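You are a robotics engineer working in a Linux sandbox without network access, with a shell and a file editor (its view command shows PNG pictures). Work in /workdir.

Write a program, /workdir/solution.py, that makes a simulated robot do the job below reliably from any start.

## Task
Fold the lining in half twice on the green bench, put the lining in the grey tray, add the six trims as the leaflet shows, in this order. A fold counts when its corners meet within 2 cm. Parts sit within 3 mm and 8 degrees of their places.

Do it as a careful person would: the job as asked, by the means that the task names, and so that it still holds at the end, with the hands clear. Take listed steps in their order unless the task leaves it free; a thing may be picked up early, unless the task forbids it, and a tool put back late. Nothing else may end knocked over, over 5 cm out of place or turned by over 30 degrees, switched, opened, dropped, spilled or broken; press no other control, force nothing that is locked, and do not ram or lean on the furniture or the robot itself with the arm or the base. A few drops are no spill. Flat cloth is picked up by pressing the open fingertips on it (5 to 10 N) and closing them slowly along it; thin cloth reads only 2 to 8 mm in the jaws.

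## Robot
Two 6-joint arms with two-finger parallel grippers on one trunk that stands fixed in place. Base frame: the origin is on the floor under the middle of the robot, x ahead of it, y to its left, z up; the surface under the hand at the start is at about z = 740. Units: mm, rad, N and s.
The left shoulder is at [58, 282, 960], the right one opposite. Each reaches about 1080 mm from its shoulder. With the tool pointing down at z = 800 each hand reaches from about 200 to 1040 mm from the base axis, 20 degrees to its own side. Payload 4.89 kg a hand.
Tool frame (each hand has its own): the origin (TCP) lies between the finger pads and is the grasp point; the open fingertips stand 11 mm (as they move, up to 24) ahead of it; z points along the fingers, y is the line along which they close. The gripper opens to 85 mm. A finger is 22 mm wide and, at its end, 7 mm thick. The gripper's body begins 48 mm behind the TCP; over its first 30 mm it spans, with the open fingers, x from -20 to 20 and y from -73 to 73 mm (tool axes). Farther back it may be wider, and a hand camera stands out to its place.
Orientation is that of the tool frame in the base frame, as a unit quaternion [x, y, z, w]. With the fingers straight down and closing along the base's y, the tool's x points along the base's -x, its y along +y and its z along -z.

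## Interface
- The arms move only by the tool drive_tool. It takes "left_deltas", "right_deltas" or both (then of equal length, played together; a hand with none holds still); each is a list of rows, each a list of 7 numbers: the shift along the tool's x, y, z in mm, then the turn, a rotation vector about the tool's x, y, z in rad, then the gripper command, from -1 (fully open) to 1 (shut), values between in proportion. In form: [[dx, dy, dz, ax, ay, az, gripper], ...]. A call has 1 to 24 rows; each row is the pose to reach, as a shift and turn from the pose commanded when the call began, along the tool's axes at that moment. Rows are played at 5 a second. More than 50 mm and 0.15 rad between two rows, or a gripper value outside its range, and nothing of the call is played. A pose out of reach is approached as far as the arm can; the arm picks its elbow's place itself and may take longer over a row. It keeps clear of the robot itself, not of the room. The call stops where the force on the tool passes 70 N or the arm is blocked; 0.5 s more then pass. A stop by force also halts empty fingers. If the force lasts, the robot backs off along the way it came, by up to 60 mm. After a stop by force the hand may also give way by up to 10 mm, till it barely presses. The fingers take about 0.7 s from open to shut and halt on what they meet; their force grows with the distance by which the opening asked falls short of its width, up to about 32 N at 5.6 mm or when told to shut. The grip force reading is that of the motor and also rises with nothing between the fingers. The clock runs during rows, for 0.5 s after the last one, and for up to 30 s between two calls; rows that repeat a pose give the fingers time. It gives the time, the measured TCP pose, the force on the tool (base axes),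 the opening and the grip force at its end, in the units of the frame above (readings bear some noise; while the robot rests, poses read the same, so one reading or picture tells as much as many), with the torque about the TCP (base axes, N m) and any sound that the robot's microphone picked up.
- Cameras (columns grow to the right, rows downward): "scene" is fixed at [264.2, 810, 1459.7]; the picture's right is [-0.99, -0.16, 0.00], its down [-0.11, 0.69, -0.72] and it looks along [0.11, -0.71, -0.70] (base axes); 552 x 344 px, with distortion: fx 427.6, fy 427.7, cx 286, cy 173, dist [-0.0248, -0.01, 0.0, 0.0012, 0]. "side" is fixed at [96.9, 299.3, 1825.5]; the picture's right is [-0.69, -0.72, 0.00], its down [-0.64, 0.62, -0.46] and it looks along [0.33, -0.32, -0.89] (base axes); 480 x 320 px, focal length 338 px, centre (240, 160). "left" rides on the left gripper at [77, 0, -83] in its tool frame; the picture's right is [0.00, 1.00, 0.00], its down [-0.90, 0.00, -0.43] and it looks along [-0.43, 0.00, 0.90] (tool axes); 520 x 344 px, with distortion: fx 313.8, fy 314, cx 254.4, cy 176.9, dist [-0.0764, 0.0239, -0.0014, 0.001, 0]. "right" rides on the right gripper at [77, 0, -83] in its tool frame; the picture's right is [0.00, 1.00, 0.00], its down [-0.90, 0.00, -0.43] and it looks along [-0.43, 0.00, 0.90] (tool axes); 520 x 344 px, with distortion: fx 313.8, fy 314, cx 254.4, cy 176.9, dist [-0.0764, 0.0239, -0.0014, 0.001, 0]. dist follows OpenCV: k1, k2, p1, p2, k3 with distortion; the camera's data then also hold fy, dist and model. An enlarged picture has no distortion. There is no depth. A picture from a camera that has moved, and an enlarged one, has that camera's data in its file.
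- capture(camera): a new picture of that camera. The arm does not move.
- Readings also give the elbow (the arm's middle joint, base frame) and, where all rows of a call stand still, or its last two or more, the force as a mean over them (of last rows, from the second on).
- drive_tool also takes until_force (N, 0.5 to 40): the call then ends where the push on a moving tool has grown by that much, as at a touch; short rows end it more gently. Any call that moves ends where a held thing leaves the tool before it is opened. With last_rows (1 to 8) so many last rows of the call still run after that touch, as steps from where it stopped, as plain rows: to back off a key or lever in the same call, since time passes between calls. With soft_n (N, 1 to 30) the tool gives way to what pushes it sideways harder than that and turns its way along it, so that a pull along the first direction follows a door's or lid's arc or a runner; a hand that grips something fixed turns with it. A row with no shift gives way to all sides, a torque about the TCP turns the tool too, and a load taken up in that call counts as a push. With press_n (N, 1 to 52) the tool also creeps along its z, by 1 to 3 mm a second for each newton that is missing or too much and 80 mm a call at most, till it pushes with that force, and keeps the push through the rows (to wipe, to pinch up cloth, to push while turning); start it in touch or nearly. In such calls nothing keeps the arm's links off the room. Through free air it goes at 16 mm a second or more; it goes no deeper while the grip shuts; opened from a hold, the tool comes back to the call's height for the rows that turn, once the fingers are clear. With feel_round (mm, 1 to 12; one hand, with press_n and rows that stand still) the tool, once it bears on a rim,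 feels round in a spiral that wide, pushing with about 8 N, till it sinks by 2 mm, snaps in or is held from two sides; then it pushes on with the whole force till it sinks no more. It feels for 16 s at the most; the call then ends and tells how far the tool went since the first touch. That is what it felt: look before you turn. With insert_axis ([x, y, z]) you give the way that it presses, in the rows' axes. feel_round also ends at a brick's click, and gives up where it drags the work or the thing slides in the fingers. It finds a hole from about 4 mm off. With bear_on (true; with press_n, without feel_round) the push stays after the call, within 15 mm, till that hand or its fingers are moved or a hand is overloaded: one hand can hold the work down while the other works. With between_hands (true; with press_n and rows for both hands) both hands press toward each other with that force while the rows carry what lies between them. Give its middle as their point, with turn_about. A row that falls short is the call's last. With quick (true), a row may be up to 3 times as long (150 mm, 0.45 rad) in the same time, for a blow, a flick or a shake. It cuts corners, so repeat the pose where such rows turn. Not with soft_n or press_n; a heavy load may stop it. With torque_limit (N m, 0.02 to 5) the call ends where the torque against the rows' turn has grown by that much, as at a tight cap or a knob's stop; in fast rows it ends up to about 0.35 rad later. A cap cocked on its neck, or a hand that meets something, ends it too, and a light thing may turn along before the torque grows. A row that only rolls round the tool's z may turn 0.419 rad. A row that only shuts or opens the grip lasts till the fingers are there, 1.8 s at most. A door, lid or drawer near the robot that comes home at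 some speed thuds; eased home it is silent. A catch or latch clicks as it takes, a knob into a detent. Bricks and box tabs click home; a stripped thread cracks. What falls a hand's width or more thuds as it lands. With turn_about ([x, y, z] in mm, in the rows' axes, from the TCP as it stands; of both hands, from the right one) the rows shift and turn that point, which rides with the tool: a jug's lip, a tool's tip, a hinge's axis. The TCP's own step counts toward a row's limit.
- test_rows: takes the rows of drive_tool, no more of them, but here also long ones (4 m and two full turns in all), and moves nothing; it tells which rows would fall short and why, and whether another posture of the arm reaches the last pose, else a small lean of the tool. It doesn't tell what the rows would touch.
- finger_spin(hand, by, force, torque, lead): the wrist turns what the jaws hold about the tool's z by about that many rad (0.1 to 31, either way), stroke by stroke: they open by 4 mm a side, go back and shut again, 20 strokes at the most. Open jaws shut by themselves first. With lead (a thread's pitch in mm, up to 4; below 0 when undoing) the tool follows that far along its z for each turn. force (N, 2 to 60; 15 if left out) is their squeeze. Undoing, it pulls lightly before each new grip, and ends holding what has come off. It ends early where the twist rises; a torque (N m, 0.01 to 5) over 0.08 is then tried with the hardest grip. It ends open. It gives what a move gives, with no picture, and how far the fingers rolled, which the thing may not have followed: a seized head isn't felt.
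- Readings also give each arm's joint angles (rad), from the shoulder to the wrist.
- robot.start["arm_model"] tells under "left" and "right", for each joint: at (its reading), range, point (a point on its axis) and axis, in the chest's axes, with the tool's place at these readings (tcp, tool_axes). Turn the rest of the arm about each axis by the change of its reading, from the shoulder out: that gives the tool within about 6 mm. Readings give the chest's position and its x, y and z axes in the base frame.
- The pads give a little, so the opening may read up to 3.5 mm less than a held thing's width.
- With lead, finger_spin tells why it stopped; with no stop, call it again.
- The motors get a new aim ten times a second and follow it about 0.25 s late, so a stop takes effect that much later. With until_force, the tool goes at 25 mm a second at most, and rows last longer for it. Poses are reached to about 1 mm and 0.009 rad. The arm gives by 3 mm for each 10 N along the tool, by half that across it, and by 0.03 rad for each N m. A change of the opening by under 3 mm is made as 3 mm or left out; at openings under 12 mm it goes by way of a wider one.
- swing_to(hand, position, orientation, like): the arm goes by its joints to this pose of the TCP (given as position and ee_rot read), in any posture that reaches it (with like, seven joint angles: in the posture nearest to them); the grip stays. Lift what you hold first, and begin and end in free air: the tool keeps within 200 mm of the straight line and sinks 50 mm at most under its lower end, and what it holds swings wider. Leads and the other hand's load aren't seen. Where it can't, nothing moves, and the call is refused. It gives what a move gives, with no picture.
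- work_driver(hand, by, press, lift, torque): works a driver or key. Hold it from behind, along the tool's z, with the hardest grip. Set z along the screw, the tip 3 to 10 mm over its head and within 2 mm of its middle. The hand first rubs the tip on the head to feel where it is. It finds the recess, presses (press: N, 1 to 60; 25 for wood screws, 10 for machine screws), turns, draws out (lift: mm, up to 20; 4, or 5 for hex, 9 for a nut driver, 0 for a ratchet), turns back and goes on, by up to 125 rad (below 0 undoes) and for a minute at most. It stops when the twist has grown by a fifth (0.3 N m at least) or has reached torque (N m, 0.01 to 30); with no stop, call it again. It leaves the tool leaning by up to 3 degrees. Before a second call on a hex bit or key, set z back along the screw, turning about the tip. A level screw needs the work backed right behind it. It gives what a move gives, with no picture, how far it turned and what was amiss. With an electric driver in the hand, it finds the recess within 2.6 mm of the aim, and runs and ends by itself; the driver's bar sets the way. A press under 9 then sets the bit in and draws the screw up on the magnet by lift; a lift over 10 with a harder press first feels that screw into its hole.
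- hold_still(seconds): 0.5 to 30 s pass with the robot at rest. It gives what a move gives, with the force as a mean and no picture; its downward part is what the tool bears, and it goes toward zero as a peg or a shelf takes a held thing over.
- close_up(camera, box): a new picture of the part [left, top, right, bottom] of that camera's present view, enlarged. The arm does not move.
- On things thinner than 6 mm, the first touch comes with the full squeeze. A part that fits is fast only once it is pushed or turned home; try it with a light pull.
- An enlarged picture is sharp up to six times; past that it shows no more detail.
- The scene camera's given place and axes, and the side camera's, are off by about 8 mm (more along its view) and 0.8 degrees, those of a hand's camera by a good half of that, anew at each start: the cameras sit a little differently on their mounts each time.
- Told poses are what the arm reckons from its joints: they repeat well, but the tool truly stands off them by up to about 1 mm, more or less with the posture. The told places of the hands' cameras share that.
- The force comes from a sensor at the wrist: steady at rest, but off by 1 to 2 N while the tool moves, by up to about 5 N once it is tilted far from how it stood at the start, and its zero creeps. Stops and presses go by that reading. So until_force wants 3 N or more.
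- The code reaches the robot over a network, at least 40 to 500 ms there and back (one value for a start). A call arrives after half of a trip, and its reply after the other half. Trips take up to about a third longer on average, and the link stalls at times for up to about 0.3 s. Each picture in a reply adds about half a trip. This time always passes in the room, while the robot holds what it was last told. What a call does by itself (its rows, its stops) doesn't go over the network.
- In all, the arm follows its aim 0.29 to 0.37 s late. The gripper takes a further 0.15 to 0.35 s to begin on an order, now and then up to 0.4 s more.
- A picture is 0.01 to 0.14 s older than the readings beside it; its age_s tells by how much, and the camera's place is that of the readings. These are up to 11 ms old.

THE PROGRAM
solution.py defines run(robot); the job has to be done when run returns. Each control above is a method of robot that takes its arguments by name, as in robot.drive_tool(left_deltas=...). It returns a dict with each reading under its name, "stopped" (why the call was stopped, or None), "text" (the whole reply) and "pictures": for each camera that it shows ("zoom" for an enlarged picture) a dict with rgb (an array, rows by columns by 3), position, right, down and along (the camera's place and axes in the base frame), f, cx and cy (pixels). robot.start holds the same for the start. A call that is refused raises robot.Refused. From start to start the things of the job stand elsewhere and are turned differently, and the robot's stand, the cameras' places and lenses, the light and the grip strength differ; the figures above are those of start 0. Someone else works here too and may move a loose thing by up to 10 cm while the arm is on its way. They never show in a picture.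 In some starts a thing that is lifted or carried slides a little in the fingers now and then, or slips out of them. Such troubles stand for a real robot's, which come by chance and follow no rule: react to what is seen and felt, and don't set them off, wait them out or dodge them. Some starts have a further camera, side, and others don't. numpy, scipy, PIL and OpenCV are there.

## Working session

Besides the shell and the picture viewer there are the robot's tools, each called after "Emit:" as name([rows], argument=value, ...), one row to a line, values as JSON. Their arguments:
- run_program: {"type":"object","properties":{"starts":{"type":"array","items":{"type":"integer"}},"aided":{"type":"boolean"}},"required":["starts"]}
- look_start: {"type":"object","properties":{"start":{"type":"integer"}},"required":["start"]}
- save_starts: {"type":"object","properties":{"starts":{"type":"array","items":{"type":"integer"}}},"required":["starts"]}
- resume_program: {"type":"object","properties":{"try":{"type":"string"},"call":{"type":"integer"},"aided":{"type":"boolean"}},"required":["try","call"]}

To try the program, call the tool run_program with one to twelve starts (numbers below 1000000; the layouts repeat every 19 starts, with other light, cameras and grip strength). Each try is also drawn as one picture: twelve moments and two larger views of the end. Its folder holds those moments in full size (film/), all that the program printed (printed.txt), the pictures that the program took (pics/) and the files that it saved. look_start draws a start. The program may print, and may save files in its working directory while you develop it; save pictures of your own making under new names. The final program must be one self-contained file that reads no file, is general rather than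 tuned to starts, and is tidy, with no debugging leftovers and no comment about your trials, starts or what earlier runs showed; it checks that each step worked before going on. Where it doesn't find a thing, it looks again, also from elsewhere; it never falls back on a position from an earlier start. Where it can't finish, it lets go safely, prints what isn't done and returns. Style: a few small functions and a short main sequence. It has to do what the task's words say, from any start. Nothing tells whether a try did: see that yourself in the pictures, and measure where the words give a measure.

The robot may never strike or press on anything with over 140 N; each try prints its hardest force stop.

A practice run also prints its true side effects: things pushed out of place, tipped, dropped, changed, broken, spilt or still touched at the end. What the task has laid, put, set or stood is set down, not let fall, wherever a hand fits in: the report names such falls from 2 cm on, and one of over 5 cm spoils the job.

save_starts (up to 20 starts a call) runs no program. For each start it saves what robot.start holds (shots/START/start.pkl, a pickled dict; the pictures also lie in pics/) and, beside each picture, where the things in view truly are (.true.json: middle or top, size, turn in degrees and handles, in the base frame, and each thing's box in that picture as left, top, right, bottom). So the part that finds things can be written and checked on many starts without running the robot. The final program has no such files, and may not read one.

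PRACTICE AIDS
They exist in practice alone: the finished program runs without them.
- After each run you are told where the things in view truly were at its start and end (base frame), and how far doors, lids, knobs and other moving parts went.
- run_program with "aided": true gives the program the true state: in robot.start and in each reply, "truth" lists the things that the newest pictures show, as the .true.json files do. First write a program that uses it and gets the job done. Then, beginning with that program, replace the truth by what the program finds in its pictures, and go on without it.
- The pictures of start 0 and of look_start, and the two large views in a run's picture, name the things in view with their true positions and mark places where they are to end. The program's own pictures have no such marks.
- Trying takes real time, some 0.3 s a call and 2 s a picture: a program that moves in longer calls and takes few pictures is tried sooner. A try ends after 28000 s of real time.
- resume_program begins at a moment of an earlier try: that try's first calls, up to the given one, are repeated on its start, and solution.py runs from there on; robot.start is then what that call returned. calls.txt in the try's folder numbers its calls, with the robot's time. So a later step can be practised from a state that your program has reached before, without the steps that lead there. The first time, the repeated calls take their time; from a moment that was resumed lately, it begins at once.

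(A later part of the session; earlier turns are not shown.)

```bash
cd /workdir; cat dev/p5_fold.py dev/e52.py dev/dbg.py
```

```text
# ---------------------------------------------------------------- folding the lining

V = dict(depth=25., tip=-4, away=(-75, 0, 50), glide=[(215, 148, 0), (135, 118, 3), (40, 32, 10), (0, 8, 10)], speed=20, tuck=999, lift=(53, -58, 132), swing=32, tilt=60, azimuth=-100, ll=6, over=10, slack=9, a1=30, h3=12, regrip=44, sweep=((20, 10), (55, 7)))


def first_fold(rig, bench, lining, ahead):
    """Lifts the lining by the ends of its middle line and drapes it towards the robot; tells where the crease ends."""
    sides = {hand: lining.edge(lining.middle, SIGN[hand] * leftward(ahead)) for hand in HANDS}
    half = np.linalg.norm(sides['left'] - sides['right']) / 2
    pinch(rig, {hand: (side - SIGN[hand] * leftward(ahead) * INSET - 2 * ahead, tool(heading(ahead) - 90 * SIGN[hand]))
                for hand, side in sides.items()}, 42.)
    crease = np.array([max(370, bench.site[0] - 115), bench.site[1]])

    def poses(hand, *way):
        return [off_body(hand, at(crease + [x, SIGN[hand] * (half - INSET)], BENCH + height),
                         turn(Y, -trail * (hand == 'right')) @ tool(-90 * SIGN[hand])) for x, height, trail in way]

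    rig.move({hand: [(rig.place(hand) + 155 * Z, None), *poses(hand, V['glide'][0])] for hand in HANDS}, step=15)
    rig.wait(1.5)
    holding(rig, HANDS)
    note('hang')
    rig.move({hand: poses(hand, *V['glide'][1:]) for hand in HANDS}, step=V['speed'])
    end = rig.tips('left')[:2]
    rig.grip(HANDS, 8, 14, 24, 24, 24)
    rig.move({hand: [(rig.place(hand) - rig.axes(hand)[:, 2] * 45, None)] for hand in HANDS}, step=8)
    return end


def is_strip(lining):
    return abs(lining.size[0] - SIDE / 2) < 20 and abs(lining.size[1] - SIDE - 5) < 20 and lining.fill > 0.85


def raise_end(rig, end):
    """The right hand takes the standing crease at its left end and lifts it; tells where the two corners stand out."""
    rig.opening['right'] = V['regrip']
    rig.move({'right': [by_tips(at(end, BENCH + height), tool(90)) for height in (150, 30)]})
    rig.go('right', *by_tips(at(end, BENCH + 5), tool(90)), step=8)
    rig.grip(['right'], *np.linspace(V['regrip'], 0, 8)[1:], 0, 0, 0)
    holding(rig, ['right'])
    lift = [by_tips(at(end, BENCH) + np.multiply(V['lift'], [k * k, k * k, k]),
                    turn(Y, -20 * k) @ turn(X, V['swing'] * k) @ tool(90)) for k in (1 / 3, 2 / 3, 1)]
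    for attempt in range(3):
        rig.move({'right': lift[1::-1] + lift[1:] if attempt else lift}, step=10)
        holding(rig, ['right'])
        corner, parted = sight_corners(rig)
        if parted < 18:
            break
    return corner


def sight_corners(rig):
    """Where the raised corners are, seen from two sides, and how far they have parted."""
    top = rig.tips('right') - INSET * rig.axes('right')[:, 0]
    guess = top + 135 * rig.axes('right')[:, 2]
    rig.opening['left'] = 60
    rig.go('left', guess + [0, 150, 190], tool(45, -25))
    places, rays, parted = [], [], 0
    for aside in (-15, 115):
        rig.go('left', guess + [aside, 75, 125], tool(90, -42))
        rig.wait()
        view = rig.look('left')
        tips = hanging_tips(view, guess)
        places, rays = places + [view.place], rays + [unit(tips.mean(0))]
        parted = max(parted, np.linalg.norm(np.ptp(tips, axis=0)) * np.linalg.norm(guess - view.place))
    corner, miss = meeting(places, rays)
    note('corner', corner, round(miss), round(parted), top)
    if miss > 12 or abs(np.linalg.norm(corner - top) - 140) > 25:
        raise Failed('the corners of the lining were not found')
    return corner, parted


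def take_corners(rig, corner):
    """The left hand takes both layers beside the raised corners; tells how far from the corners it holds them."""
    top = rig.tips('right') - INSET * rig.axes('right')[:, 0]
    pointing = at(bearing(V['azimuth']) * np.sin(np.radians(V['tilt'])), -np.cos(np.radians(V['tilt'])))

    def grasp(back):
        down = unit(corner - top)
        up = -unit(down - pointing * (down @ pointing))
        return by_tips(corner - 30 * down + pointing * (20 - back), np.c_[up, np.cross(pointing, up), pointing])

    rig.go('left', *grasp(45), step=30)
    rig.go('left', *grasp(0), step=8)
    rig.grip(['left'], *np.linspace(60, 0, 10)[1:], 0, 0, 0)
    holding(rig, HANDS)
    note('held', rig)
    return np.abs((corner - rig.tips('left')) @ rig.axes('left'))[[0, 2]]


def second_fold(rig, bench, strip, inset):
    """Draws the strip towards the tray by its held end, and lays this end on the other."""
    width = np.linalg.norm(rig.tips('left') - rig.tips('right')) - 3

    def tips(xy, height, over, trail, ahead=X[:2], slack=0):
        """Both hands' fingertips and axes; `over` is how far the end has been turned over, in degrees."""
        square = turn(Z, heading(ahead))
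        return {'left': (at(xy, BENCH + height), square @ turn(Y, V['ll']) @ turn(X, trail) @ tool()),
                'right': (at(xy - ahead * (width - slack), BENCH + height + 2),
                          square @ turn(Y, np.interp(over, [135, 170], [-22, -15])) @ tool(90 - over))}

    def carry(*stages):
        rig.move({hand: [by_tips(*stage[hand]) for stage in stages] for hand in HANDS}, step=12)
        holding(rig, HANDS)

    x = strip.edge(strip.middle, strip.ahead)[0] - inset[0]
    tail = np.array([x + inset[0], np.clip(-200, *bench.site[1] + [-40, 25])])
    start = {hand: (rig.tips(hand), rig.axes(hand)) for hand in HANDS}
    level = tips(np.array([x, start['right'][0][1] + 20]), 115, 55, -30)
    stages = []
    for k in np.linspace(0.2, 1, 5):
        mixed = {hand: start[hand][0] * (1 - k) + level[hand][0] * k for hand in HANDS}
        mixed['left'] = mixed['right'] + unit(mixed['left'] - mixed['right']) * width
        stages.append({hand: (mixed[hand], blend(start[hand][1], level[hand][1], k)) for hand in HANDS})
    carry(*stages, tips(np.array([x, tail[1] + 170]), 150, 70, -15), tips(np.array([x, tail[1] + 150]), 185, 85, -2))
    rig.wait(1)
    seen = Lining(rig.look('left'))
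    corner = min(seen.corners(), key=lambda c: np.linalg.norm(c.place - tail)) if seen.area else None
    if corner is None or np.linalg.norm(corner.place - tail) > 45:
        raise Failed('the other end of the lining was not seen')
    ahead = max((unit(corner.place - seen.outline[(corner.index + k) % len(seen.outline)]) for k in (-90, 90)), key=lambda v: v[0])
    back = leftward(ahead)
    goal = corner.place - ahead * inset[0] + back * (inset[1] + V['over'])
    note('tail', corner.place, heading(ahead), width, inset)
    trail = next(t for t in range(V['a1'], -1, -3) if t < 3 or np.linalg.norm(
        wrist('left', *by_tips(*tips(goal, 12, 180, t, ahead)['left']))[0][:2] - SHOULDER['left']) < REACH)
    carry(tips(goal + back * 130, 140, 100, 5, ahead), tips(goal + back * 65, 100, 135, trail / 2, ahead, V['slack'] / 2),
          tips(goal + back * 12, 42, 170, trail, ahead, V['slack']), tips(goal, V['h3'], 180, trail, ahead, V['slack']))
    note('down', rig)
    rig.grip(['right'], 8, 14, 20, 20, 20)
    out = -unit(rig.axes('right')[:, 2] + 0.2 * at(ahead, 0))
    rig.shift(['right'], 45 * out, step=6)
    rig.shift(['right'], 60 * Z)
    rig.go('right', *off_body('right', rig.tips('right') + V['away'], rig.axes('right')))
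    rig.shift(['right'], 120 * Z)
    note('step', 'right off')
    rig.grip(['left'], 8, 14, 20, 20, 20)
    note('step', 'left open')
    rig.move({'left': [by_tips(*tips(goal - back * way, height, 180, 0, ahead)['left']) for way, height in V['sweep']]}, step=5)
    note('step', 'swept')
    rig.shift(['left'], 40 * Z, step=10)
    rig.move({'left': [(rig.place('left') + [20, 30, 80], None), (rig.place('left') + [40, 300, 200], tool())]})
    return corner.place + (back - ahead) * SIDE / 4


def is_packet(lining):
    return np.abs(lining.size - SIDE / 2 - 5).max() < 16 and lining.fill > 0.88


def put_in_tray(rig, packet, home, back):
    """Gathers the packet's spine between the fingers and draws it over the tray's wall, to lie at `home`."""
    spine = packet.edge(packet.middle, packet.across)
    depth, opening = V['depth'], V['depth'] + 10.
    axes = tool(heading(packet.ahead))
    pinch(rig, {'left': (spine + packet.across * (opening / 2 - depth), turn(at(packet.ahead, 0), V['tip']) @ axes)}, opening, -1)
    held = rig.tips('left')[:2]
    end, square = home + back * (packet.size[1] / 2 - depth + 8), tool(heading(back) - 90)
    rig.move({'left': [by_tips(at(held + packet.across * far, BENCH + height), axes) for far, height in ((5, 25), (25, 50))] +
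              [by_tips(at(end - back * short, BENCH + height), square) for short, height in ((150, 50), (40, 42), (0, 16))]}, step=12)
    holding(rig, ['left'])
    rig.grip(['left'], 8, 14, 20, 26, 26, 26)
    rig.shift(['left'], 80 * Z, step=15)


def smooth_top(rig, packet):
    back, ahead = packet.across, packet.ahead
    corner = packet.middle + (ahead * packet.size[0] - back * packet.size[1]) / 2
    for yaw, slant in ((0, 0), (135, 35)):
        rig.look_at('right', at(corner, BENCH), 250, yaw, slant, box=[150, 105, 360, 245])
    rig.opening['right'] = V['sop']
    way = -unit(back + ahead * 0.5)
    rig.touch_down({'right': (corner + back * 50 - ahead * 25, tool(heading(back)))}, V['sF'])
    for step in range(5):
        rig.look('right'); note('edge', step)
        rig.shift(['right'], at(4 * way, 0), step=2)
        rig.press(['right'], V['sF'])
    rig.look('right'); note('edge', 5)
    rig.shift(['right'], 60 * Z, step=10)
    rig.look_at('right', at(corner, BENCH), 250, box=[150, 105, 360, 245])
trace('find_lining', 'first_fold', 'raise_end', 'take_corners', 'second_fold', 'put_in_tray', 'survey', 'put_down', 'opening_pull', 'towing_pull', 'way_to_fold', 'open_tuck', 'unfold', 'smooth_top', state=('pinch', 'slide'))
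def run(robot):
    V.update(variant([dict(sF=F, sop=op, over=4, sweep=sw) for F in (2.5, 4, 7) for op in (0, 20) for sw in (((20, 10), (55, 7)), ((20, 13), (55, 10)))], 'e52'))
    rig = Rig(robot); bench = survey(rig); keep(rig, bench); log('site', bench.site, 'spot', bench.spot, 'wall', bench.wall)
    try:
        tray = find_tray(rig); park(rig, 'left')
        lining, ahead = spread_out(rig, bench); tlog('RESULT flat')
        end = first_fold(rig, bench, lining, ahead)
        strip = find_lining(rig, end + [60, -140]); tlog('RESULT strip ' + str(is_strip(strip)))
        if not is_strip(strip): return
        middle = second_fold(rig, bench, strip, take_corners(rig, raise_end(rig, end)))
        packet = find_lining(rig, middle); rel('RESULT packet ' + _short(packet).split('[\'')[0])
        smooth_top(rig, packet)
        packet = find_lining(rig, middle); park(rig, 'right'); rel('RESULT smooth ' + _short(packet).split('[\'')[0])
        home = tray.point([-60, 0, 0])[:2]
        put_in_tray(rig, packet, home, tray.axes[:2, 1])
        packet = Lining(rig.look_at('left', at(home + [50, 0], BENCH), 350), 750); rel('RESULT tray ' + _short(packet).split('[\'')[0])
    except Failed as e:
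        log('RESULT FAILED', e, st(rig)); rig.look('left'); rig.look('right')
    except Exception as e:
        import traceback; log('RESULT CRASH', traceback.format_exc()[-300:]); return
_fl = find_lining
def find_lining(rig, *a):
    if rig.state['clock'] > 520: raise RuntimeError('time')
    return _fl(rig, *a)


import pickle, time, functools, os
np.set_printoptions(precision=1, suppress=True, linewidth=200)
_log = open('log.txt', 'a'); _t0 = time.time(); _n = [0]; _calls = [0]; _rig = [None]
def log(*a): print(*a, file=_log, flush=True)
def truth(name, state=None):
    return [t for t in (state or _last[0]).get('truth') or [] if t['name'] == name]
_last = [{}]
def st(rig, hands=HANDS):
    return ' '.join(f"{h[0]}{rig.place(h)} F{rig.force(h)} g{rig.gap(h)}/{rig.state[h + '_grip_force']}" for h in hands)
class _Robot:
    def __init__(s, r): s._r = r; s.start = _last[0] = r.start; s.Refused = r.Refused
    def __getattr__(s, k):
        def f(**kw):
            _calls[0] += 1
            r = getattr(s._r, k)(**kw)
            if r.get('truth'): _last[0] = r
            if k in ('capture', 'close_up'):
                _n[0] += 1
                cam = kw['camera']
                pickle.dump({'r': r, 'fix': _rig[0].fix.get(cam) if _rig[0] else None, 'hand': cam}, open(f's{_n[0]:03d}_{cam[0]}.pkl', 'wb'))
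                cv2.imwrite(f's{_n[0]:03d}_{cam[0]}.png', next(iter(r['pictures'].values()))['rgb'][:, :, ::-1])
            elif k != 'test_rows':
                extra = [l for l in r['text'].split('\n') if not any(w in l for w in ('_position', '_ee_rot', '_force', '_torque', '_gap', 'joint', 'elbow', 'chest', 'clock', 'mean force', 'stops so far', 'hardest press'))]
                extra = [l[:260] for l in extra + [l for l in r['text'].split('\n') if 'short' in l or 'reach' in l or 'other arm' in l] if 'stopped in' not in l]
                if r.get('stopped') or extra: log(f"    !call {_calls[0]} {k} {[(a, b) for a, b in kw.items() if 'deltas' not in a]} stopped={str(r.get('stopped'))[:75]} {extra}")
            return r
        return f
_init = Rig.__init__
def _rinit(s, robot):
    _init(s, _Robot(robot)); _rig[0] = s
Rig.__init__ = _rinit
def _short(a):
    if isinstance(a, (Rig, Bench)): return ''
    if isinstance(a, Corner): return f'C{a.place} d{a.doubt:.1f}'
    if isinstance(a, Lining):
        t = truth('lining')
        return f"L area {a.area / 9.6e4:.2f} c{a.centre} size{a.size} fill {a.fill:.3f} rot {heading(a.ahead):.0f} {[_short(c) for c in a.corners()[:4]]}" + (f" TRUE {[[int(x) for x in c] for c in t[0]['own_corners']]} open {t[0]['lies_open']}" if t else '')
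    if isinstance(a, dict): return str({k: _short(v) for k, v in a.items()})
    if isinstance(a, (tuple, list)): return '(' + ' '.join(_short(v) for v in a) + ')'
    if isinstance(a, np.ndarray) and a.size > 6: return ''
    if isinstance(a, float): return f'{a:.1f}'
    if hasattr(a, '__dict__'): return type(a).__name__ + str({k: _short(v) for k, v in a.__dict__.items() if isinstance(v, (float, int, str, np.ndarray)) and np.size(v) < 7})
    return str(a)
def trace(*names, state=()):
    for name in names + tuple(state):
        def wrap(f, name=name):
            def g(*a, **k):
                c = _calls[0]
                try: r = f(*a, **k)
                except Failed as e: log(f'{name} FAILED {e}'); raise
                rig = _rig[0]
                log(f"[{c}-{_calls[0]} s{_n[0]} t{rig.state['clock']:.0f} r{time.time() - _t0:.0f}] {name} {' '.join(_short(x) for x in a)} {_short(k) if k else ''} -> {_short(r) if r is not None else ''}", st(rig) if name in state else '')
                return r
            return g
        if name in globals(): globals()[name] = wrap(globals()[name])
def keep(rig, bench, **more):
    pickle.dump(dict(fix=rig.fix, bench=bench.__dict__, **more), open('keep.pkl', 'wb'))
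def restore(rig, run):
    import glob
    k = pickle.load(open(glob.glob(f'/workdir/runs/{run}/keep.pkl')[0], 'rb'))
    rig.fix = k['fix']; b = Bench.__new__(Bench); b.__dict__.update(k['bench'])
    for h in HANDS: rig.opening[h] = 0. if rig.state[h + '_grip_force'] > 8 else rig.gap(h)
    return b
def variant(table, name):
    import fcntl
    with open(f'/workdir/tmp/count_{name}', 'a+') as f:
        fcntl.flock(f, fcntl.LOCK_EX); f.seek(0); n = len(f.read()); f.write('x')
    v = table[n % len(table)]; log('VARIANT', n, v); return v
def tcorners():
    return np.array(truth('lining')[0]['own_corners'])
def tlog(tag):
    t = truth('lining')[0]; c = tcorners()
    log(tag, [[int(x) for x in p] for p in c], 'sides', [int(np.linalg.norm(c[i] - c[i - 1])) for i in range(4)], 'open', t['lies_open'], 'top', t['top_z'], {k: v for k, v in t.items() if k not in ('name', 'centre', 'corners', 'top_z', 'own_corners', 'lies_open', 'box')})

def spread():
    c = tcorners(); return int(max(np.linalg.norm(a - b) for a in c for b in c))
def rel(tag):
    c = tcorners(); log('REL', tag, [[int(x) for x in p] for p in c - c.mean(0)], 'at', c.mean(0).astype(int), 'spread', spread(), 'top', truth('lining')[0]['top_z'])
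TN = {'webbing roll': 'small webbing roll', 'thread cone': 'small thread cone', 'zip tape roll': 'zip tape roll', 'bobbin': 'wound bobbin', 'buckle': 'strap buckle', 'tray': 'grey tray'}
def _sight(s):
    t = [t for t in truth(TN[s.shape.name]) if 'centre' in t]
    t = min(t, key=lambda t: np.linalg.norm(t['centre'] - s.middle)) if t else None
    return f"<{s.shape.name[:3]} {s.score:.2f} {s.middle} t{s.tilt:.0f}" + (f" err{s.middle - t['centre']} t{t['tilt']}" + (f" y{heading(s.axes[:, 0]):.1f}/{t['yaw'] + 90}>" if s.shape is TRAY else '>') if t else ' unseen>')
def note(tag, *a):
    rig = _rig[0]
    if tag in ('guess', 'grasp', 'again', 'gripped', 'inhand', 'aside', 'seat', 'tray', 'down2', 'felt', 'seated', 'failed'):
        return log(f"  [{_calls[0]} s{_n[0]} t{rig.state['clock']:.0f}] {tag}", *[_sight(x) if isinstance(x, Sighting) else round(x, 2) if isinstance(x, float) else ' | '.join(l for l in x.split('\n') if not re.match(r'(left|right|chest|clock)', l))[:400] if isinstance(x, str) else x for x in a])
    if tag in ('free', 'pressed'): log('  NOTE', tag, st(rig))
    elif tag in ('closing', 'closed', 'leg'): log('  NOTE', tag, *a, *[f'{h[0]} z{rig.place(h)[2]:.1f} F{rig.force(h)[2] - rig.zero[h]:.1f} g{rig.gap(h)}' for h in rig.zero])
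    elif tag == 'step':
        rig.look('left'); rel(f'{a[0]} ' + st(rig, ['left']))
    elif tag == 'spine':
        rig.look('left'); rel('spine ' + st(rig, ['left']))
    elif tag == 'edge': rel(f'edge {a[0]} ' + st(rig, ['right']))
    elif tag == 'hang':
        rig.look('left'); log('  NOTE hang', [[int(x) for x in c - rig.tips('left') * [1, 0, 1]] for c in tcorners()])
    elif tag in ('held', 'down'):
        rig.look('left'); c = tcorners(); k = np.argsort(np.linalg.norm(c - rig.tips('left'), axis=1))
        log('  NOTE', tag, [(c[i] - rig.tips('left')) @ rig.axes('left') for i in k[:2]], st(rig))
    else: log('  NOTE', tag, *a, 'TRUE', [[int(x) for x in p] for p in tcorners()] if truth('lining') else '')
def layout(robot):
    import json, glob
    mine = {t['name']: np.array(t['centre']) for t in robot.start['truth'] if 'centre' in t}
    def far(n):
        things = json.load(open(glob.glob(f'/workdir/shots/{n}/**/*scene*.true.json', recursive=True)[0]))['things']
        return sum(np.linalg.norm(mine[t['name']] - t['centre']) for t in things if t['name'] in ('lining', 'zip tape roll') and t['name'] in mine)
    return min(range(19), key=far)
def survey_left(rig):
    park(rig, *HANDS)
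    pictures = [rig.look_at('left', np.array(target, float), *how).picture for target, *how in SURVEY]
    rig.fix['left'] = mount_error(pictures); pickle.dump(dict(fix=rig.fix), open('keep.pkl', 'wb'))
    return [View(p, rig.fix['left']) for p in pictures]
```

```bash
cd /workdir; ls runs | tail -14; cut -c1-230 runs/061_start457/log.txt | head -150
```

```text
060_start452
060_start454
061_start456
061_start457
061_start458
061_start459
061_start460
061_start461
061_start462
061_start463
061_start464
061_start465
061_start466
061_start467
VARIANT 8 {'sF': 7, 'sop': 0, 'over': 4, 'sweep': ((20, 10), (55, 7))}
[0-45 s14 t64 r47] survey   ->  
site [ 456. -222.] spot [ 488. -422.] wall -778.0
[58-61 s20 t88 r75] find_lining  [ 488. -422.]  -> L area 0.40 c[ 553.9 -400.2] size[213.3 243.7] fill 0.732 rot -32 ['C[ 545.4 -261.1] d1.0', 'C[ 618.9 -506.6] d1.2', 'C[ 449.4 -378. ] d3.8', 'C[ 499.5 -506.9] d4.9'] TRUE [[493, 
[61-61 s20 t88 r75] way_to_fold  L area 0.40 c[ 553.9 -400.2] size[213.3 243.7] fill 0.732 rot -32 ['C[ 545.4 -261.1] d1.0', 'C[ 618.9 -506.6] d1.2', 'C[ 449.4 -378. ] d3.8', 'C[ 499.5 -506.9] d4.9'] TRUE [[493, -449, 741], [447, 
[61-61 s20 t88 r75] opening_pull  L area 0.40 c[ 553.9 -400.2] size[213.3 243.7] fill 0.732 rot -32 ['C[ 545.4 -261.1] d1.0', 'C[ 618.9 -506.6] d1.2', 'C[ 449.4 -378. ] d3.8', 'C[ 499.5 -506.9] d4.9'] TRUE [[493, -449, 741], [447,
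 [ 720.5 -626.8]] 
  NOTE leg r z765.2 F6.5 g0.0
  NOTE leg r z765.0 F6.9 g0.0
  NOTE leg r z765.3 F6.8 g0.0
  NOTE leg r z765.3 F7.4 g0.0
[61-74 s20 t109 r111] slide  [ 605.7 -475.4] [ 720.5 -626.8]  ->  l[ 450.   380.4 1078.8] F[-0.2  0.4  0.2] g85.2/0.1 r[ 721.5 -627.4  822.6] F[ 0.6 -0.6 -0.1] g0.0/34.8
[74-78 s21 t114 r116] find_lining  [ 611.3 -475.9]  -> L area 0.76 c[ 625.1 -479.9] size[313.2 308.3] fill 0.759 rot 1 ['C[ 753.1 -346.9] d0.8', 'C[ 734.1 -653.8] d0.9', 'C[ 451.3 -370.9] d2.2', 'C[ 459.  -500.8] d5.8'] TRUE [[516
[78-78 s21 t114 r116] way_to_fold  L area 0.76 c[ 625.1 -479.9] size[313.2 308.3] fill 0.759 rot 1 ['C[ 753.1 -346.9] d0.8', 'C[ 734.1 -653.8] d0.9', 'C[ 451.3 -370.9] d2.2', 'C[ 459.  -500.8] d5.8'] TRUE [[516, -483, 741], [449, 
[78-78 s21 t114 r116] opening_pull  L area 0.76 c[ 625.1 -479.9] size[313.2 308.3] fill 0.759 rot 1 ['C[ 753.1 -346.9] d0.8', 'C[ 734.1 -653.8] d0.9', 'C[ 451.3 -370.9] d2.2', 'C[ 459.  -500.8] d5.8'] TRUE [[516, -483, 741], [449,
 [ 393.5 -496.5]] 
  NOTE leg r z765.6 F7.9 g0.0
  NOTE leg r z765.7 F5.9 g0.0
[78-97 s21 t141 r173] slide  [ 483.5 -493.6] [ 393.5 -496.5]  ->  l[ 450.   380.2 1078.8] F[-0.5  0.5 -0.1] g85.2/0.1 r[ 393.2 -496.3  823.5] F[ 0.  -0.4  0. ] g0.0/31.0
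[97-101 s22 t147 r179] find_lining  [ 580.1 -481.3]  -> L area 0.75 c[ 537.7 -487.8] size[313.6 295.9] fill 0.780 rot -2 ['C[ 674.7 -367.3] d0.8', 'C[ 643.6 -659.6] d0.9', 'C[ 371.9 -366.9] d1.5', 'C[ 373.3 -510.5] d4.3'] TRUE [[4
[101-101 s22 t147 r179] way_to_fold  L area 0.75 c[ 537.7 -487.8] size[313.6 295.9] fill 0.780 rot -2 ['C[ 674.7 -367.3] d0.8', 'C[ 643.6 -659.6] d0.9', 'C[ 371.9 -366.9] d1.5', 'C[ 373.3 -510.5] d4.3'] TRUE [[426, -484, 741], [36
[101-101 s22 t147 r179] opening_pull  L area 0.75 c[ 537.7 -487.8] size[313.6 295.9] fill 0.780 rot -2 ['C[ 674.7 -367.3] d0.8', 'C[ 643.6 -659.6] d0.9', 'C[ 371.9 -366.9] d1.5', 'C[ 373.3 -510.5] d4.3'] TRUE [[426, -484, 741], [3
 [ 700.5 -328.4]] 
  NOTE leg r z765.3 F4.8 g0.0
  NOTE leg r z765.4 F6.2 g0.0
[101-112 s22 t164 r203] slide  [ 657.  -383.3] [ 700.5 -328.4]  ->  l[ 450.   380.3 1078.8] F[0.1 0.  0.3] g85.2/0.0 r[ 698.5 -328.1  822.3] F[ 0.2 -0.2  0. ] g0.0/34.3
[112-116 s23 t168 r208] find_lining  [ 559.4 -460.3]  -> L area 0.91 c[ 557.9 -448.9] size[317.  316.1] fill 0.873 rot -7 ['C[ 677.4 -624.1] d0.9', 'C[ 716.9 -313.3] d0.9', 'C[ 407.2 -304.6] d1.3', 'C[ 379.6 -517. ] d1.3'] TRUE [[
[116-116 s23 t168 r208] way_to_fold  L area 0.91 c[ 557.9 -448.9] size[317.  316.1] fill 0.873 rot -7 ['C[ 677.4 -624.1] d0.9', 'C[ 716.9 -313.3] d0.9', 'C[ 407.2 -304.6] d1.3', 'C[ 379.6 -517. ] d1.3'] TRUE [[428, -486, 741], [40
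[116-116 s23 t168 r208] opening_pull  L area 0.91 c[ 557.9 -448.9] size[317.  316.1] fill 0.873 rot -7 ['C[ 677.4 -624.1] d0.9', 'C[ 716.9 -313.3] d0.9', 'C[ 407.2 -304.6] d1.3', 'C[ 379.6 -517. ] d1.3'] TRUE [[428, -486, 741], [4
 [ 387.3 -285. ]] 
    !call 130 drive_tool [] stopped=stopped in row 2 (right hand): the force on the tool passed its limit at 70 []
slide FAILED a hand met something
[130-132 s23 t193 r238] put_down   ->  
[132-136 s24 t198 r242] find_lining  [ 557.9 -448.9]  -> L area 0.92 c[ 556.9 -447.4] size[316.5 315.9] fill 0.882 rot -7 ['C[ 677.1 -623.7] d0.9', 'C[ 717.1 -312.8] d0.9', 'C[ 407.1 -300.4] d1.0', 'C[ 379.8 -517.9] d1.3'] TRUE [[
[136-136 s24 t198 r242] way_to_fold  L area 0.92 c[ 556.9 -447.4] size[316.5 315.9] fill 0.882 rot -7 ['C[ 677.1 -623.7] d0.9', 'C[ 717.1 -312.8] d0.9', 'C[ 407.1 -300.4] d1.0', 'C[ 379.8 -517.9] d1.3'] TRUE [[428, -486, 741], [40
[136-136 s24 t198 r242] opening_pull  L area 0.92 c[ 556.9 -447.4] size[316.5 315.9] fill 0.882 rot -7 ['C[ 677.1 -623.7] d0.9', 'C[ 717.1 -312.8] d0.9', 'C[ 407.1 -300.4] d1.0', 'C[ 379.8 -517.9] d1.3'] TRUE [[428, -486, 741], [4
 [ 387.3 -280.8]] 
    !call 150 drive_tool [] stopped=stopped in row 2 (right hand): the force on the tool passed its limit at 70 []
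slide FAILED a hand met something
[150-152 s24 t227 r272] put_down   ->  
[152-156 s25 t232 r276] find_lining  [ 556.9 -447.4]  -> L area 0.93 c[ 556.  -446.6] size[317.1 316.1] fill 0.889 rot -8 ['C[ 717.9 -313.8] d0.6', 'C[ 677.1 -623.9] d0.9', 'C[ 406.8 -296.7] d1.1', 'C[ 379.6 -519. ] d1.4'] TRUE [[
[156-156 s25 t232 r276] way_to_fold  L area 0.93 c[ 556.  -446.6] size[317.1 316.1] fill 0.889 rot -8 ['C[ 717.9 -313.8] d0.6', 'C[ 677.1 -623.9] d0.9', 'C[ 406.8 -296.7] d1.1', 'C[ 379.6 -519. ] d1.4'] TRUE [[429, -486, 741], [40
[156-156 s25 t232 r276] towing_pull  L area 0.93 c[ 556.  -446.6] size[317.1 316.1] fill 0.889 rot -8 ['C[ 717.9 -313.8] d0.6', 'C[ 677.1 -623.9] d0.9', 'C[ 406.8 -296.7] d1.1', 'C[ 379.6 -519. ] d1.4'] TRUE [[429, -486, 741], [40
 [ 477.3 -146.4]] 
    !call 163 drive_tool [] stopped=stopped in row 2 (right hand): the force on the tool passed its limit at 70 []
slide FAILED a hand met something
[163-165 s25 t249 r295] put_down   ->  
[165-169 s26 t254 r300] find_lining  [ 556.  -446.6]  -> L area 0.95 c[ 554.5 -443.9] size[316.3 315.4] fill 0.910 rot -7 ['C[ 718.6 -313.5] d0.8', 'C[ 408.9 -286.4] d0.9', 'C[ 677.9 -622.8] d0.9', 'C[ 381.3 -521.8] d1.5'] TRUE [[
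[169-169 s26 t254 r300] way_to_fold  L area 0.95 c[ 554.5 -443.9] size[316.3 315.4] fill 0.910 rot -7 ['C[ 718.6 -313.5] d0.8', 'C[ 408.9 -286.4] d0.9', 'C[ 677.9 -622.8] d0.9', 'C[ 381.3 -521.8] d1.5'] TRUE [[429, -486, 741], [40
[169-169 s26 t254 r300] towing_pull  L area 0.95 c[ 554.5 -443.9] size[316.3 315.4] fill 0.910 rot -7 ['C[ 718.6 -313.5] d0.8', 'C[ 408.9 -286.4] d0.9', 'C[ 677.9 -622.8] d0.9', 'C[ 381.3 -521.8] d1.5'] TRUE [[429, -486, 741], [40
 [ 484.3 -138.5]] 
    !call 185 drive_tool [] stopped=stopped in row 2 (right hand): the force on the tool passed its limit at 70 []
slide FAILED a hand met something
[185-187 s26 t282 r337] put_down   ->  
[187-191 s27 t287 r341] find_lining  [ 554.5 -443.9]  -> L area 0.95 c[ 553.  -442.1] size[314.4 313.8] fill 0.928 rot -7 ['C[ 410.  -279.5] d0.7', 'C[ 718.9 -314.4] d0.8', 'C[ 676.6 -621.6] d1.0', 'C[ 380.7 -521.8] d1.5'] TRUE [[
[191-191 s27 t287 r341] way_to_fold  L area 0.95 c[ 553.  -442.1] size[314.4 313.8] fill 0.928 rot -7 ['C[ 410.  -279.5] d0.7', 'C[ 718.9 -314.4] d0.8', 'C[ 676.6 -621.6] d1.0', 'C[ 380.7 -521.8] d1.5'] TRUE [[429, -486, 741], [40
[191-191 s27 t287 r341] towing_pull  L area 0.95 c[ 553.  -442.1] size[314.4 313.8] fill 0.928 rot -7 ['C[ 410.  -279.5] d0.7', 'C[ 718.9 -314.4] d0.8', 'C[ 676.6 -621.6] d1.0', 'C[ 380.7 -521.8] d1.5'] TRUE [[429, -486, 741], [40
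 [ 488.9 -133.3]] 
    !call 198 drive_tool [] stopped=stopped in row 2 (right hand): the force on the tool passed its limit at 70 []
slide FAILED a hand met something
[198-200 s27 t306 r366] put_down   ->  
[200-204 s28 t311 r370] find_lining  [ 553.  -442.1]  -> L area 0.96 c[ 549.4 -433.9] size[315.1 313.5] fill 0.934 rot -9 ['C[ 720.2 -310.2] d0.7', 'C[ 411.1 -266.7] d0.8', 'C[ 668.6 -616. ] d0.9', 'C[ 374.8 -509.9] d1.3'] TRUE [[
[204-204 s28 t311 r370] way_to_fold  L area 0.96 c[ 549.4 -433.9] size[315.1 313.5] fill 0.934 rot -9 ['C[ 720.2 -310.2] d0.7', 'C[ 411.1 -266.7] d0.8', 'C[ 668.6 -616. ] d0.9', 'C[ 374.8 -509.9] d1.3'] TRUE [[426, -479, 741], [40
[204-204 s28 t311 r371] towing_pull  L area 0.96 c[ 549.4 -433.9] size[315.1 313.5] fill 0.934 rot -9 ['C[ 720.2 -310.2] d0.7', 'C[ 411.1 -266.7] d0.8', 'C[ 668.6 -616. ] d0.9', 'C[ 374.8 -509.9] d1.3'] TRUE [[426, -479, 741], [40
 [ 493.6 -122.3]] 
  NOTE leg r z765.1 F8.4 g0.0
  NOTE leg r z765.1 F8.6 g0.0
  NOTE leg r z765.3 F4.4 g0.0
  NOTE leg r z765.3 F8.7 g0.0
[204-228 s28 t346 r431] slide  [ 432.6 -291.6] [ 493.6 -122.3]  ->  l[ 450.   380.3 1078.8] F[-0.2  0.4  0.2] g85.2/0.0 r[ 492.1 -121.1  821.9] F[ 0.3 -0.4 -0.3] g0.0/30.0
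[228-235 s30 t354 r439] find_lining  [ 579.9 -349.2]  -> L area 0.94 c[ 518.6 -308.8] size[311.4 318. ] fill 0.913 rot -35 ['C[ 559.3 -517.8] d0.8', 'C[482.5 -92.4] d1.1', 'C[ 337.5 -369. ] d2.2', 'C[ 715.5 -270.2] d3.3'] TRUE [[3
[235-235 s30 t354 r439] way_to_fold  L area 0.94 c[ 518.6 -308.8] size[311.4 318. ] fill 0.913 rot -35 ['C[ 559.3 -517.8] d0.8', 'C[482.5 -92.4] d1.1', 'C[ 337.5 -369. ] d2.2', 'C[ 715.5 -270.2] d3.3'] TRUE [[370, -361, 741], [482
[235-235 s30 t354 r439] towing_pull  L area 0.94 c[ 518.6 -308.8] size[311.4 318. ] fill 0.913 rot -35 ['C[ 559.3 -517.8] d0.8', 'C[482.5 -92.4] d1.1', 'C[ 337.5 -369. ] d2.2', 'C[ 715.5 -270.2] d3.3'] TRUE [[370, -361, 741], [482
 [ 555.6  -55.6]] 
  NOTE leg r z765.1 F4.7 g0.0
  NOTE leg r z765.2 F7.6 g0.0
[235-249 s30 t376 r470] slide  [ 489.7 -116.9] [555.6 -55.6]  ->  l[ 450.   380.3 1078.8] F[-0.4  0.5  0.1] g85.2/0.0 r[555.4 -57.4 822.9] F[ 0.4 -0.2 -0.5] g0.0/31.2
[249-253 s31 t381 r475] find_lining  [ 551.6 -278.2]  -> L area 0.91 c[ 518.3 -244.4] size[315.8 311.8] fill 0.891 rot 37 ['C[ 497.8 -455.6] d0.9', 'C[557.  -29.1] d1.2', 'C[ 333.1 -243.7] d2.7', 'C[ 702.2 -276.1] d2.8'] TRUE [[36
[253-253 s31 t381 r475] way_to_fold  L area 0.91 c[ 518.3 -244.4] size[315.8 311.8] fill 0.891 rot 37 ['C[ 497.8 -455.6] d0.9', 'C[557.  -29.1] d1.2', 'C[ 333.1 -243.7] d2.7', 'C[ 702.2 -276.1] d2.8'] TRUE [[363, -247, 741], [557,
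RESULT flat [[363, -247, 741], [557, -28, 741], [696, -268, 741], [496, -458, 741]] sides [249, 292, 277, 275] open 0.88 top 774.0 {}
  NOTE closing 42.0 l z763.1 F7.1 g42.0 r z763.3 F7.3 g42.8
  NOTE closed 29.4 l z764.6 F7.1 g28.7 r z765.1 F8.0 g29.9
  NOTE closing 29.4 l z764.6 F7.1 g28.7 r z765.1 F8.0 g29.9
  NOTE closed 16.8 l z765.2 F8.1 g16.3 r z765.6 F7.1 g16.3
  NOTE closing 16.8 l z765.2 F8.1 g16.3 r z765.6 F7.1 g16.3
  NOTE closed 0 l z765.1 F8.0 g2.0 r z765.5 F6.8 g2.0
  NOTE pressed l[ 440.3 -131.   765.1] F[0.2 1.2 8.2] g2.0/40.8 r[ 609.6 -356.1  765.5] F[0.5 0.5 6.9] g2.0/42.6
[253-267 s31 t411 r519] pinch  {'left': '([ 440.6 -130.1] )', 'right': '([ 609.2 -355.3] )'} 42.0  ->  l[ 440.3 -131.   765.1] F[0.2 1.2 8.2] g2.0/40.8 r[ 609.6 -356.1  765.5] F[0.5 0.5 6.9] g2.0/42.6
  NOTE hang [[6, -79, -139], [8, -64, -136], [13, -378, -142], [-7, -374, -139]]
[253-273 s32 t428 r571] first_fold   L area 0.91 c[ 518.3 -244.4] size[315.8 311.8] fill 0.891 rot 37 ['C[ 497.8 -455.6] d0.9', 'C[557.  -29.1] d1.2', 'C[ 333.1 -243.7] d2.7', 'C[ 702.2 -276.1] d2.8'] TRUE [[505, -63, 741], [509, 
[273-278 s33 t437 r579] find_lining  [ 430.2 -221.4]  -> L area 0.52 c[ 437.4 -221. ] size[164.7 317. ] fill 0.953 rot -0 ['C[355.7 -67. ] d0.7', 'C[ 511.8 -376.6] d0.9', 'C[507.7 -62.1] d1.0', 'C[ 356.8 -376.3] d1.2'] TRUE [[505,
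RESULT strip True [[505, -63, 741], [509, -62, 742], [513, -378, 742], [508, -377, 741]] sides [314, 4, 316, 5] open 0.49 top 759.0 {}
  NOTE corner [498.1 -66.6 768.7] 0 0 [ 421.2 -128.9  877.1] TRUE [[500, -65, 770], [501, -65, 771], [514, -377, 742], [509, -376, 741]]
[278-289 s35 t460 r631] raise_end  [370.2 -81.4]  -> [498.1 -66.6 768.7] 
  NOTE held [array([-29.8,  -4. , -24.7]), array([-30.6,  -3.6, -24.2])] l[483.2 -76.  792.2] F[-1.1  0.7 -0.8] g2.0/39.6 r[ 416.5 -152.7  889.5] F[-0.3 -2.6  1.1] g1.5/42.7
[289-293 s36 t468 r654] take_corners  [498.1 -66.6 768.7]  -> [29.4 22.5] 
  NOTE tail [ 504.9 -210.3] 2.9792039282153 111.84659597131025 [29.4 22.5] TRUE [[521, -51, 946], [519, -52, 945], [507, -211, 742], [503, -211, 741]]
  NOTE down [array([-24.4, -22.9,  -3.2]), array([-28.3, -22.4,  -4.5])] l[ 481.1 -196.7  772.7] F[-2.6  0.9  1.2] g2.0/39.8 r[ 362.3 -191.5  776.7] F[ 1.5 -0.3  1.1] g2.0/42.9
REL right off l[ 481.5 -196.6  772.7] F[-0.9  0.9  1.6] g2.0/39.7 [[3, 5, 17], [2, 3, 11], [0, -4, -13], [-4, -4, -14]] at [ 507 -200  755] spread 34 top 773.0
REL left open l[ 481.6 -196.6  772.9] F[-0.4  0.8  1.6] g20.1/0.0 [[3, 2, 9], [2, 1, 10], [-1, -1, -9], [-5, -1, -10]] at [ 508 -203  751] spread 21 top 765.0
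REL swept l[ 479.5 -240.2  770.3] F[-0.8  0.6  0.7] g20.1/0.1 [[4, 1, 1], [3, -2, 0], [-1, 0, 0], [-5, 0, -1]] at [ 508 -205  742] spread 10 top 755.0
[293-310 s41 t501 r764] second_fold   L area 0.52 c[ 437.4 -221. ] size[164.7 317. ] fill 0.953 rot -0 ['C[355.7 -67. ] d0.7', 'C[ 511.8 -376.6] d0.9', 'C[507.7 -62.1] d1.0', 'C[ 356.8 -376.3] d1.2'] TRUE [[513, -204, 743], [512, 
[310-314 s42 t508 r771] find_lining  [ 423.5 -137. ]  -> L area 0.27 c[ 426.  -136.5] size[168.  160.5] fill 0.971 rot 5 ['C[ 352.5 -220. ] d1.1', 'C[494.1 -51.3] d1.3', 'C[337.9 -69.5] d1.3', 'C[ 512.5 -206.2] d1.3'] TRUE [[513, 
REL RESULT packet L area 0.27 c[ 426.  -136.5] size[168.  160.5] fill 0.971 rot 5  [[4, 1, 1], [3, -2, 0], [-1, 0, 0], [-5, 0, -1]] at [ 508 -205  742] spread 10 top 755.0
REL edge 0 r[ 486.7 -160.5  766.7] F[-0.9 -1.2  8.9] g0.0/31.3 [[5, 1, 1], [3, -2, 0], [-2, 0, 0], [-6, 0, -1]] at [ 509 -205  742] spread 11 top 755.0
REL edge 1 r[ 486.1 -163.   766.9] F[0.5 1.7 7.6] g0.0/31.1 [[4, 1, 1], [2, -2, 0], [-1, 0, 0], [-6, 0, -1]] at [ 508 -207  742] spread 11 top 755.0
REL edge 2 r[ 484.6 -166.7  766.8] F[0.6 1.9 7.7] g0.0/31.2 [[4, 1, 1], [3, -2, 0], [-1, 0, 0], [-5, 0, -1]] at [ 505 -211  742] spread 10 top 755.0
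REL edge 3 r[ 483.1 -170.6  766.8] F[0.3 1.9 7.6] g0.0/30.9 [[4, 1, 1], [3, -2, 0], [-1, 0, 0], [-5, 1, -1]] at [ 503 -216  742] spread 10 top 755.0
REL edge 4 r[ 482.3 -174.6  766.9] F[0.5 1.8 7.4] g0.0/30.9 [[4, 1, 1], [2, -2, 0], [-1, 0, 0], [-5, 0, -1]] at [ 502 -220  742] spread 10 top 755.0
REL edge 5 r[ 480.6 -178.   766.7] F[1.3 1.7 7.8] g0.0/31.4 [[4, 1, 1], [2, -2, 0], [-1, 0, 0], [-5, 1, -1]] at [ 500 -224  742] spread 10 top 755.0
[314-343 s51 t545 r845] smooth_top  L area 0.27 c[ 426.  -136.5] size[168.  160.5] fill 0.971 rot 5 ['C[ 352.5 -220. ] d1.1', 'C[494.1 -51.3] d1.3', 'C[337.9 -69.5] d1.3', 'C[ 512.5 -206.2] d1.3'] TRUE [[503, -225, 743], [502, -22
RESULT CRASH    packet = find_lining(rig, middle); park(rig, 'right'); rel('RESULT smooth ' + _short(packet).split('[\'')[0])
  File "solution.py", line 1508, in find_lining
    if rig.state['clock'] > 520: raise RuntimeError('time')
                                 ^^^^^^^^^^^^^^^^^^^^^^^^^^
RuntimeError: time
```

```bash
cd /workdir; diff dev/old/p4_v1.py dev/p4_spread.py; diff dev/old/p1_v1.py dev/p1_core.py; diff dev/old/p5_v1.py dev/p5_fold.py | cut -c1-250
```

```text
9,16d8
< def touch_down(rig, hand, spot, axes, force):
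<     """Presses the shut fingertips on the cloth."""
<     rig.opening[hand] = 0
<     rig.move({hand: [by_tips(spot + height * Z, axes) for height in (160, 40)]})
<     rig.go(hand, *by_tips(spot + 4 * Z, axes), step=10)
<     rig.press({hand: [[0] * 7] * 8}, force)
< 
< 
20,21c12,18
<     touch_down(rig, 'right', at(start, BENCH), axes, 7)
<     rig.go('right', *by_tips(at(end, rig.tips('right')[2]), axes), step=11 if axes[2, 2] < -0.99 else 8, press_n=7)
---
>     rig.opening['right'] = 0
>     rig.touch_down({'right': (start, axes)}, 7)
>     legs = 1 + int(np.linalg.norm(end - start) / 55)
>     for _ in range(legs):
>         rig.press(['right'], 7)
>         rig.shift(['right'], at(end - start, 0) / legs, step=10)
>         note('leg')
150d146
<     openings = [opening] * 8 + [*np.linspace(opening, 0, int(opening / 4) + 2)[1:], 0, 0, 0]
153,156c149,156
<         for heights, step in (((200, 30) if force == 7 else (30,), 48), ((3,), 8)):
<             rig.move({hand: [by_tips(at(xy, BENCH + h), axes) for h in heights] for hand, (xy, axes) in poses.items()}, step=step)
<         rig.press({hand: [[0, drift * (opening - now) / 2, 0, 0, 0, 0, now] for now in openings] for hand in poses}, force)
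<         rig.grip(poses, 0, 0)
---
>         rig.touch_down(poses, force)
>         for wide, narrow in ((opening, opening * 0.7), (opening * 0.7, opening * 0.4), (opening * 0.4, 0)):
>             rig.press(poses, force)
>             note('closing', wide)
>             rig.drive({hand: [[0, drift * (wide - now) / 2, reach_of_fingers(wide) - reach_of_fingers(now), 0, 0, 0, now]
>                               for now in np.linspace(wide, narrow, 4)[1:]] for hand in poses})
>             note('closed', narrow)
>         rig.grip(poses, 0, 0, 0)
161c161
<         rig.shift(poses, 25 * Z)
---
>         rig.shift(poses, 40 * Z)
21a22
> GIVE = 0.3              # the arm gives by this much for each N along the tool
71a73,76
> def reach_of_fingers(opening):
>     return FINGERS - 13 * (opening / OPEN) ** 3
> 
> 
213a219
>         self.zero = {}
249,256c255,270
<     def press(self, rows, force):
<         """Plays rows without turns while the tools press, going on where the cloth shifts in the fingers."""
<         rows = {hand: np.array(r, float) for hand, r in rows.items()}
<         while len(next(iter(rows.values()))):
<             last = self.drive(rows, press_n=force)
<             if last is None:
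<                 break
<             rows = {hand: r[last + 1:] - np.r_[r[min(last, len(r) - 1), :6], 0] for hand, r in rows.items()}
---
>     def press(self, hands, force):
>         """Lowers or raises the hands by small steps until each presses down with about that force."""
>         for _ in range(15):
>             missing = {hand: force - self.force(hand)[2] + self.zero[hand] for hand in hands}
>             if max(map(abs, missing.values())) < force / 5 + 0.2:
>                 return
>             self.drive({hand: [[*-GIVE * missing[hand] * self.axes(hand)[2], 0, 0, 0, self.opening[hand]]] * 2 for hand in hands})
> 
>     def touch_down(self, poses, force):
>         """Brings each hand's fingertips down at its (place, axes), to press on the cloth there."""
>         self.move({hand: [by_tips(at(xy, BENCH + height), axes) for height in (np.clip(self.tips(hand)[2] - BENCH, 40, 180), 40)]
>                    for hand, (xy, axes) in poses.items()})
>         self.wait()
>         self.zero = {hand: self.force(hand)[2] for hand in poses}
>         self.shift(poses, -33 * Z, step=7)
>         self.press(poses, force)
136a137
>     note('step', 'right off')
137a139
>     note('step', 'left open')
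138a141
>     note('step', 'swept')
163,164c166
< def smooth_top(rig, packet, floor):
<     """Strokes the top layer away from the spine until its edge comes level with the layers below."""
---
> def smooth_top(rig, packet):
166,180c168,180
<     mark = packet.edge(packet.edge(packet.middle - 30 * back, ahead) - 25 * ahead, -back)
<     touch_down(rig, 'left', at(mark + 45 * back, floor + 2), tool(heading(back)), 5)
<     steps = np.arange(-16, 16, 0.5)
<     strip = np.array([[at(mark - back * step + ahead * aside, floor + 2) for aside in range(-8, 9)] for step in steps])
<     edges = []
<     while len(edges) < 6:
<         view = rig.look('left')
<         uv = view.pixels(strip).astype(np.float32)
<         yellow = warmth(cv2.remap(view.rgb, uv[..., 0], uv[..., 1], cv2.INTER_LINEAR).mean(1))
<         edges.append(steps[np.sum(yellow > (yellow[:6].mean() + yellow[-4:].mean()) / 2) - 1])
<         note('edge', edges[-1])
<         if edges[-1] > edges[0] + 2:
<             break
<         rig.shift(['left'], at(-5 * back - ahead, 0), step=3, press_n=5)
<     rig.shift(['left'], 60 * Z, step=15)
---
>     corner = packet.middle + (ahead * packet.size[0] - back * packet.size[1]) / 2
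>     for yaw, slant in ((0, 0), (135, 35)):
>         rig.look_at('right', at(corner, BENCH), 250, yaw, slant, box=[150, 105, 360, 245])
>     rig.opening['right'] = V['sop']
>     way = -unit(back + ahead * 0.5)
>     rig.touch_down({'right': (corner + back * 50 - ahead * 25, tool(heading(back)))}, V['sF'])
>     for step in range(5):
>         rig.look('right'); note('edge', step)
>         rig.shift(['right'], at(4 * way, 0), step=2)
>         rig.press(['right'], V['sF'])
>     rig.look('right'); note('edge', 5)
>     rig.shift(['right'], 60 * Z, step=10)
>     rig.look_at('right', at(corner, BENCH), 250, box=[150, 105, 360, 245])
```

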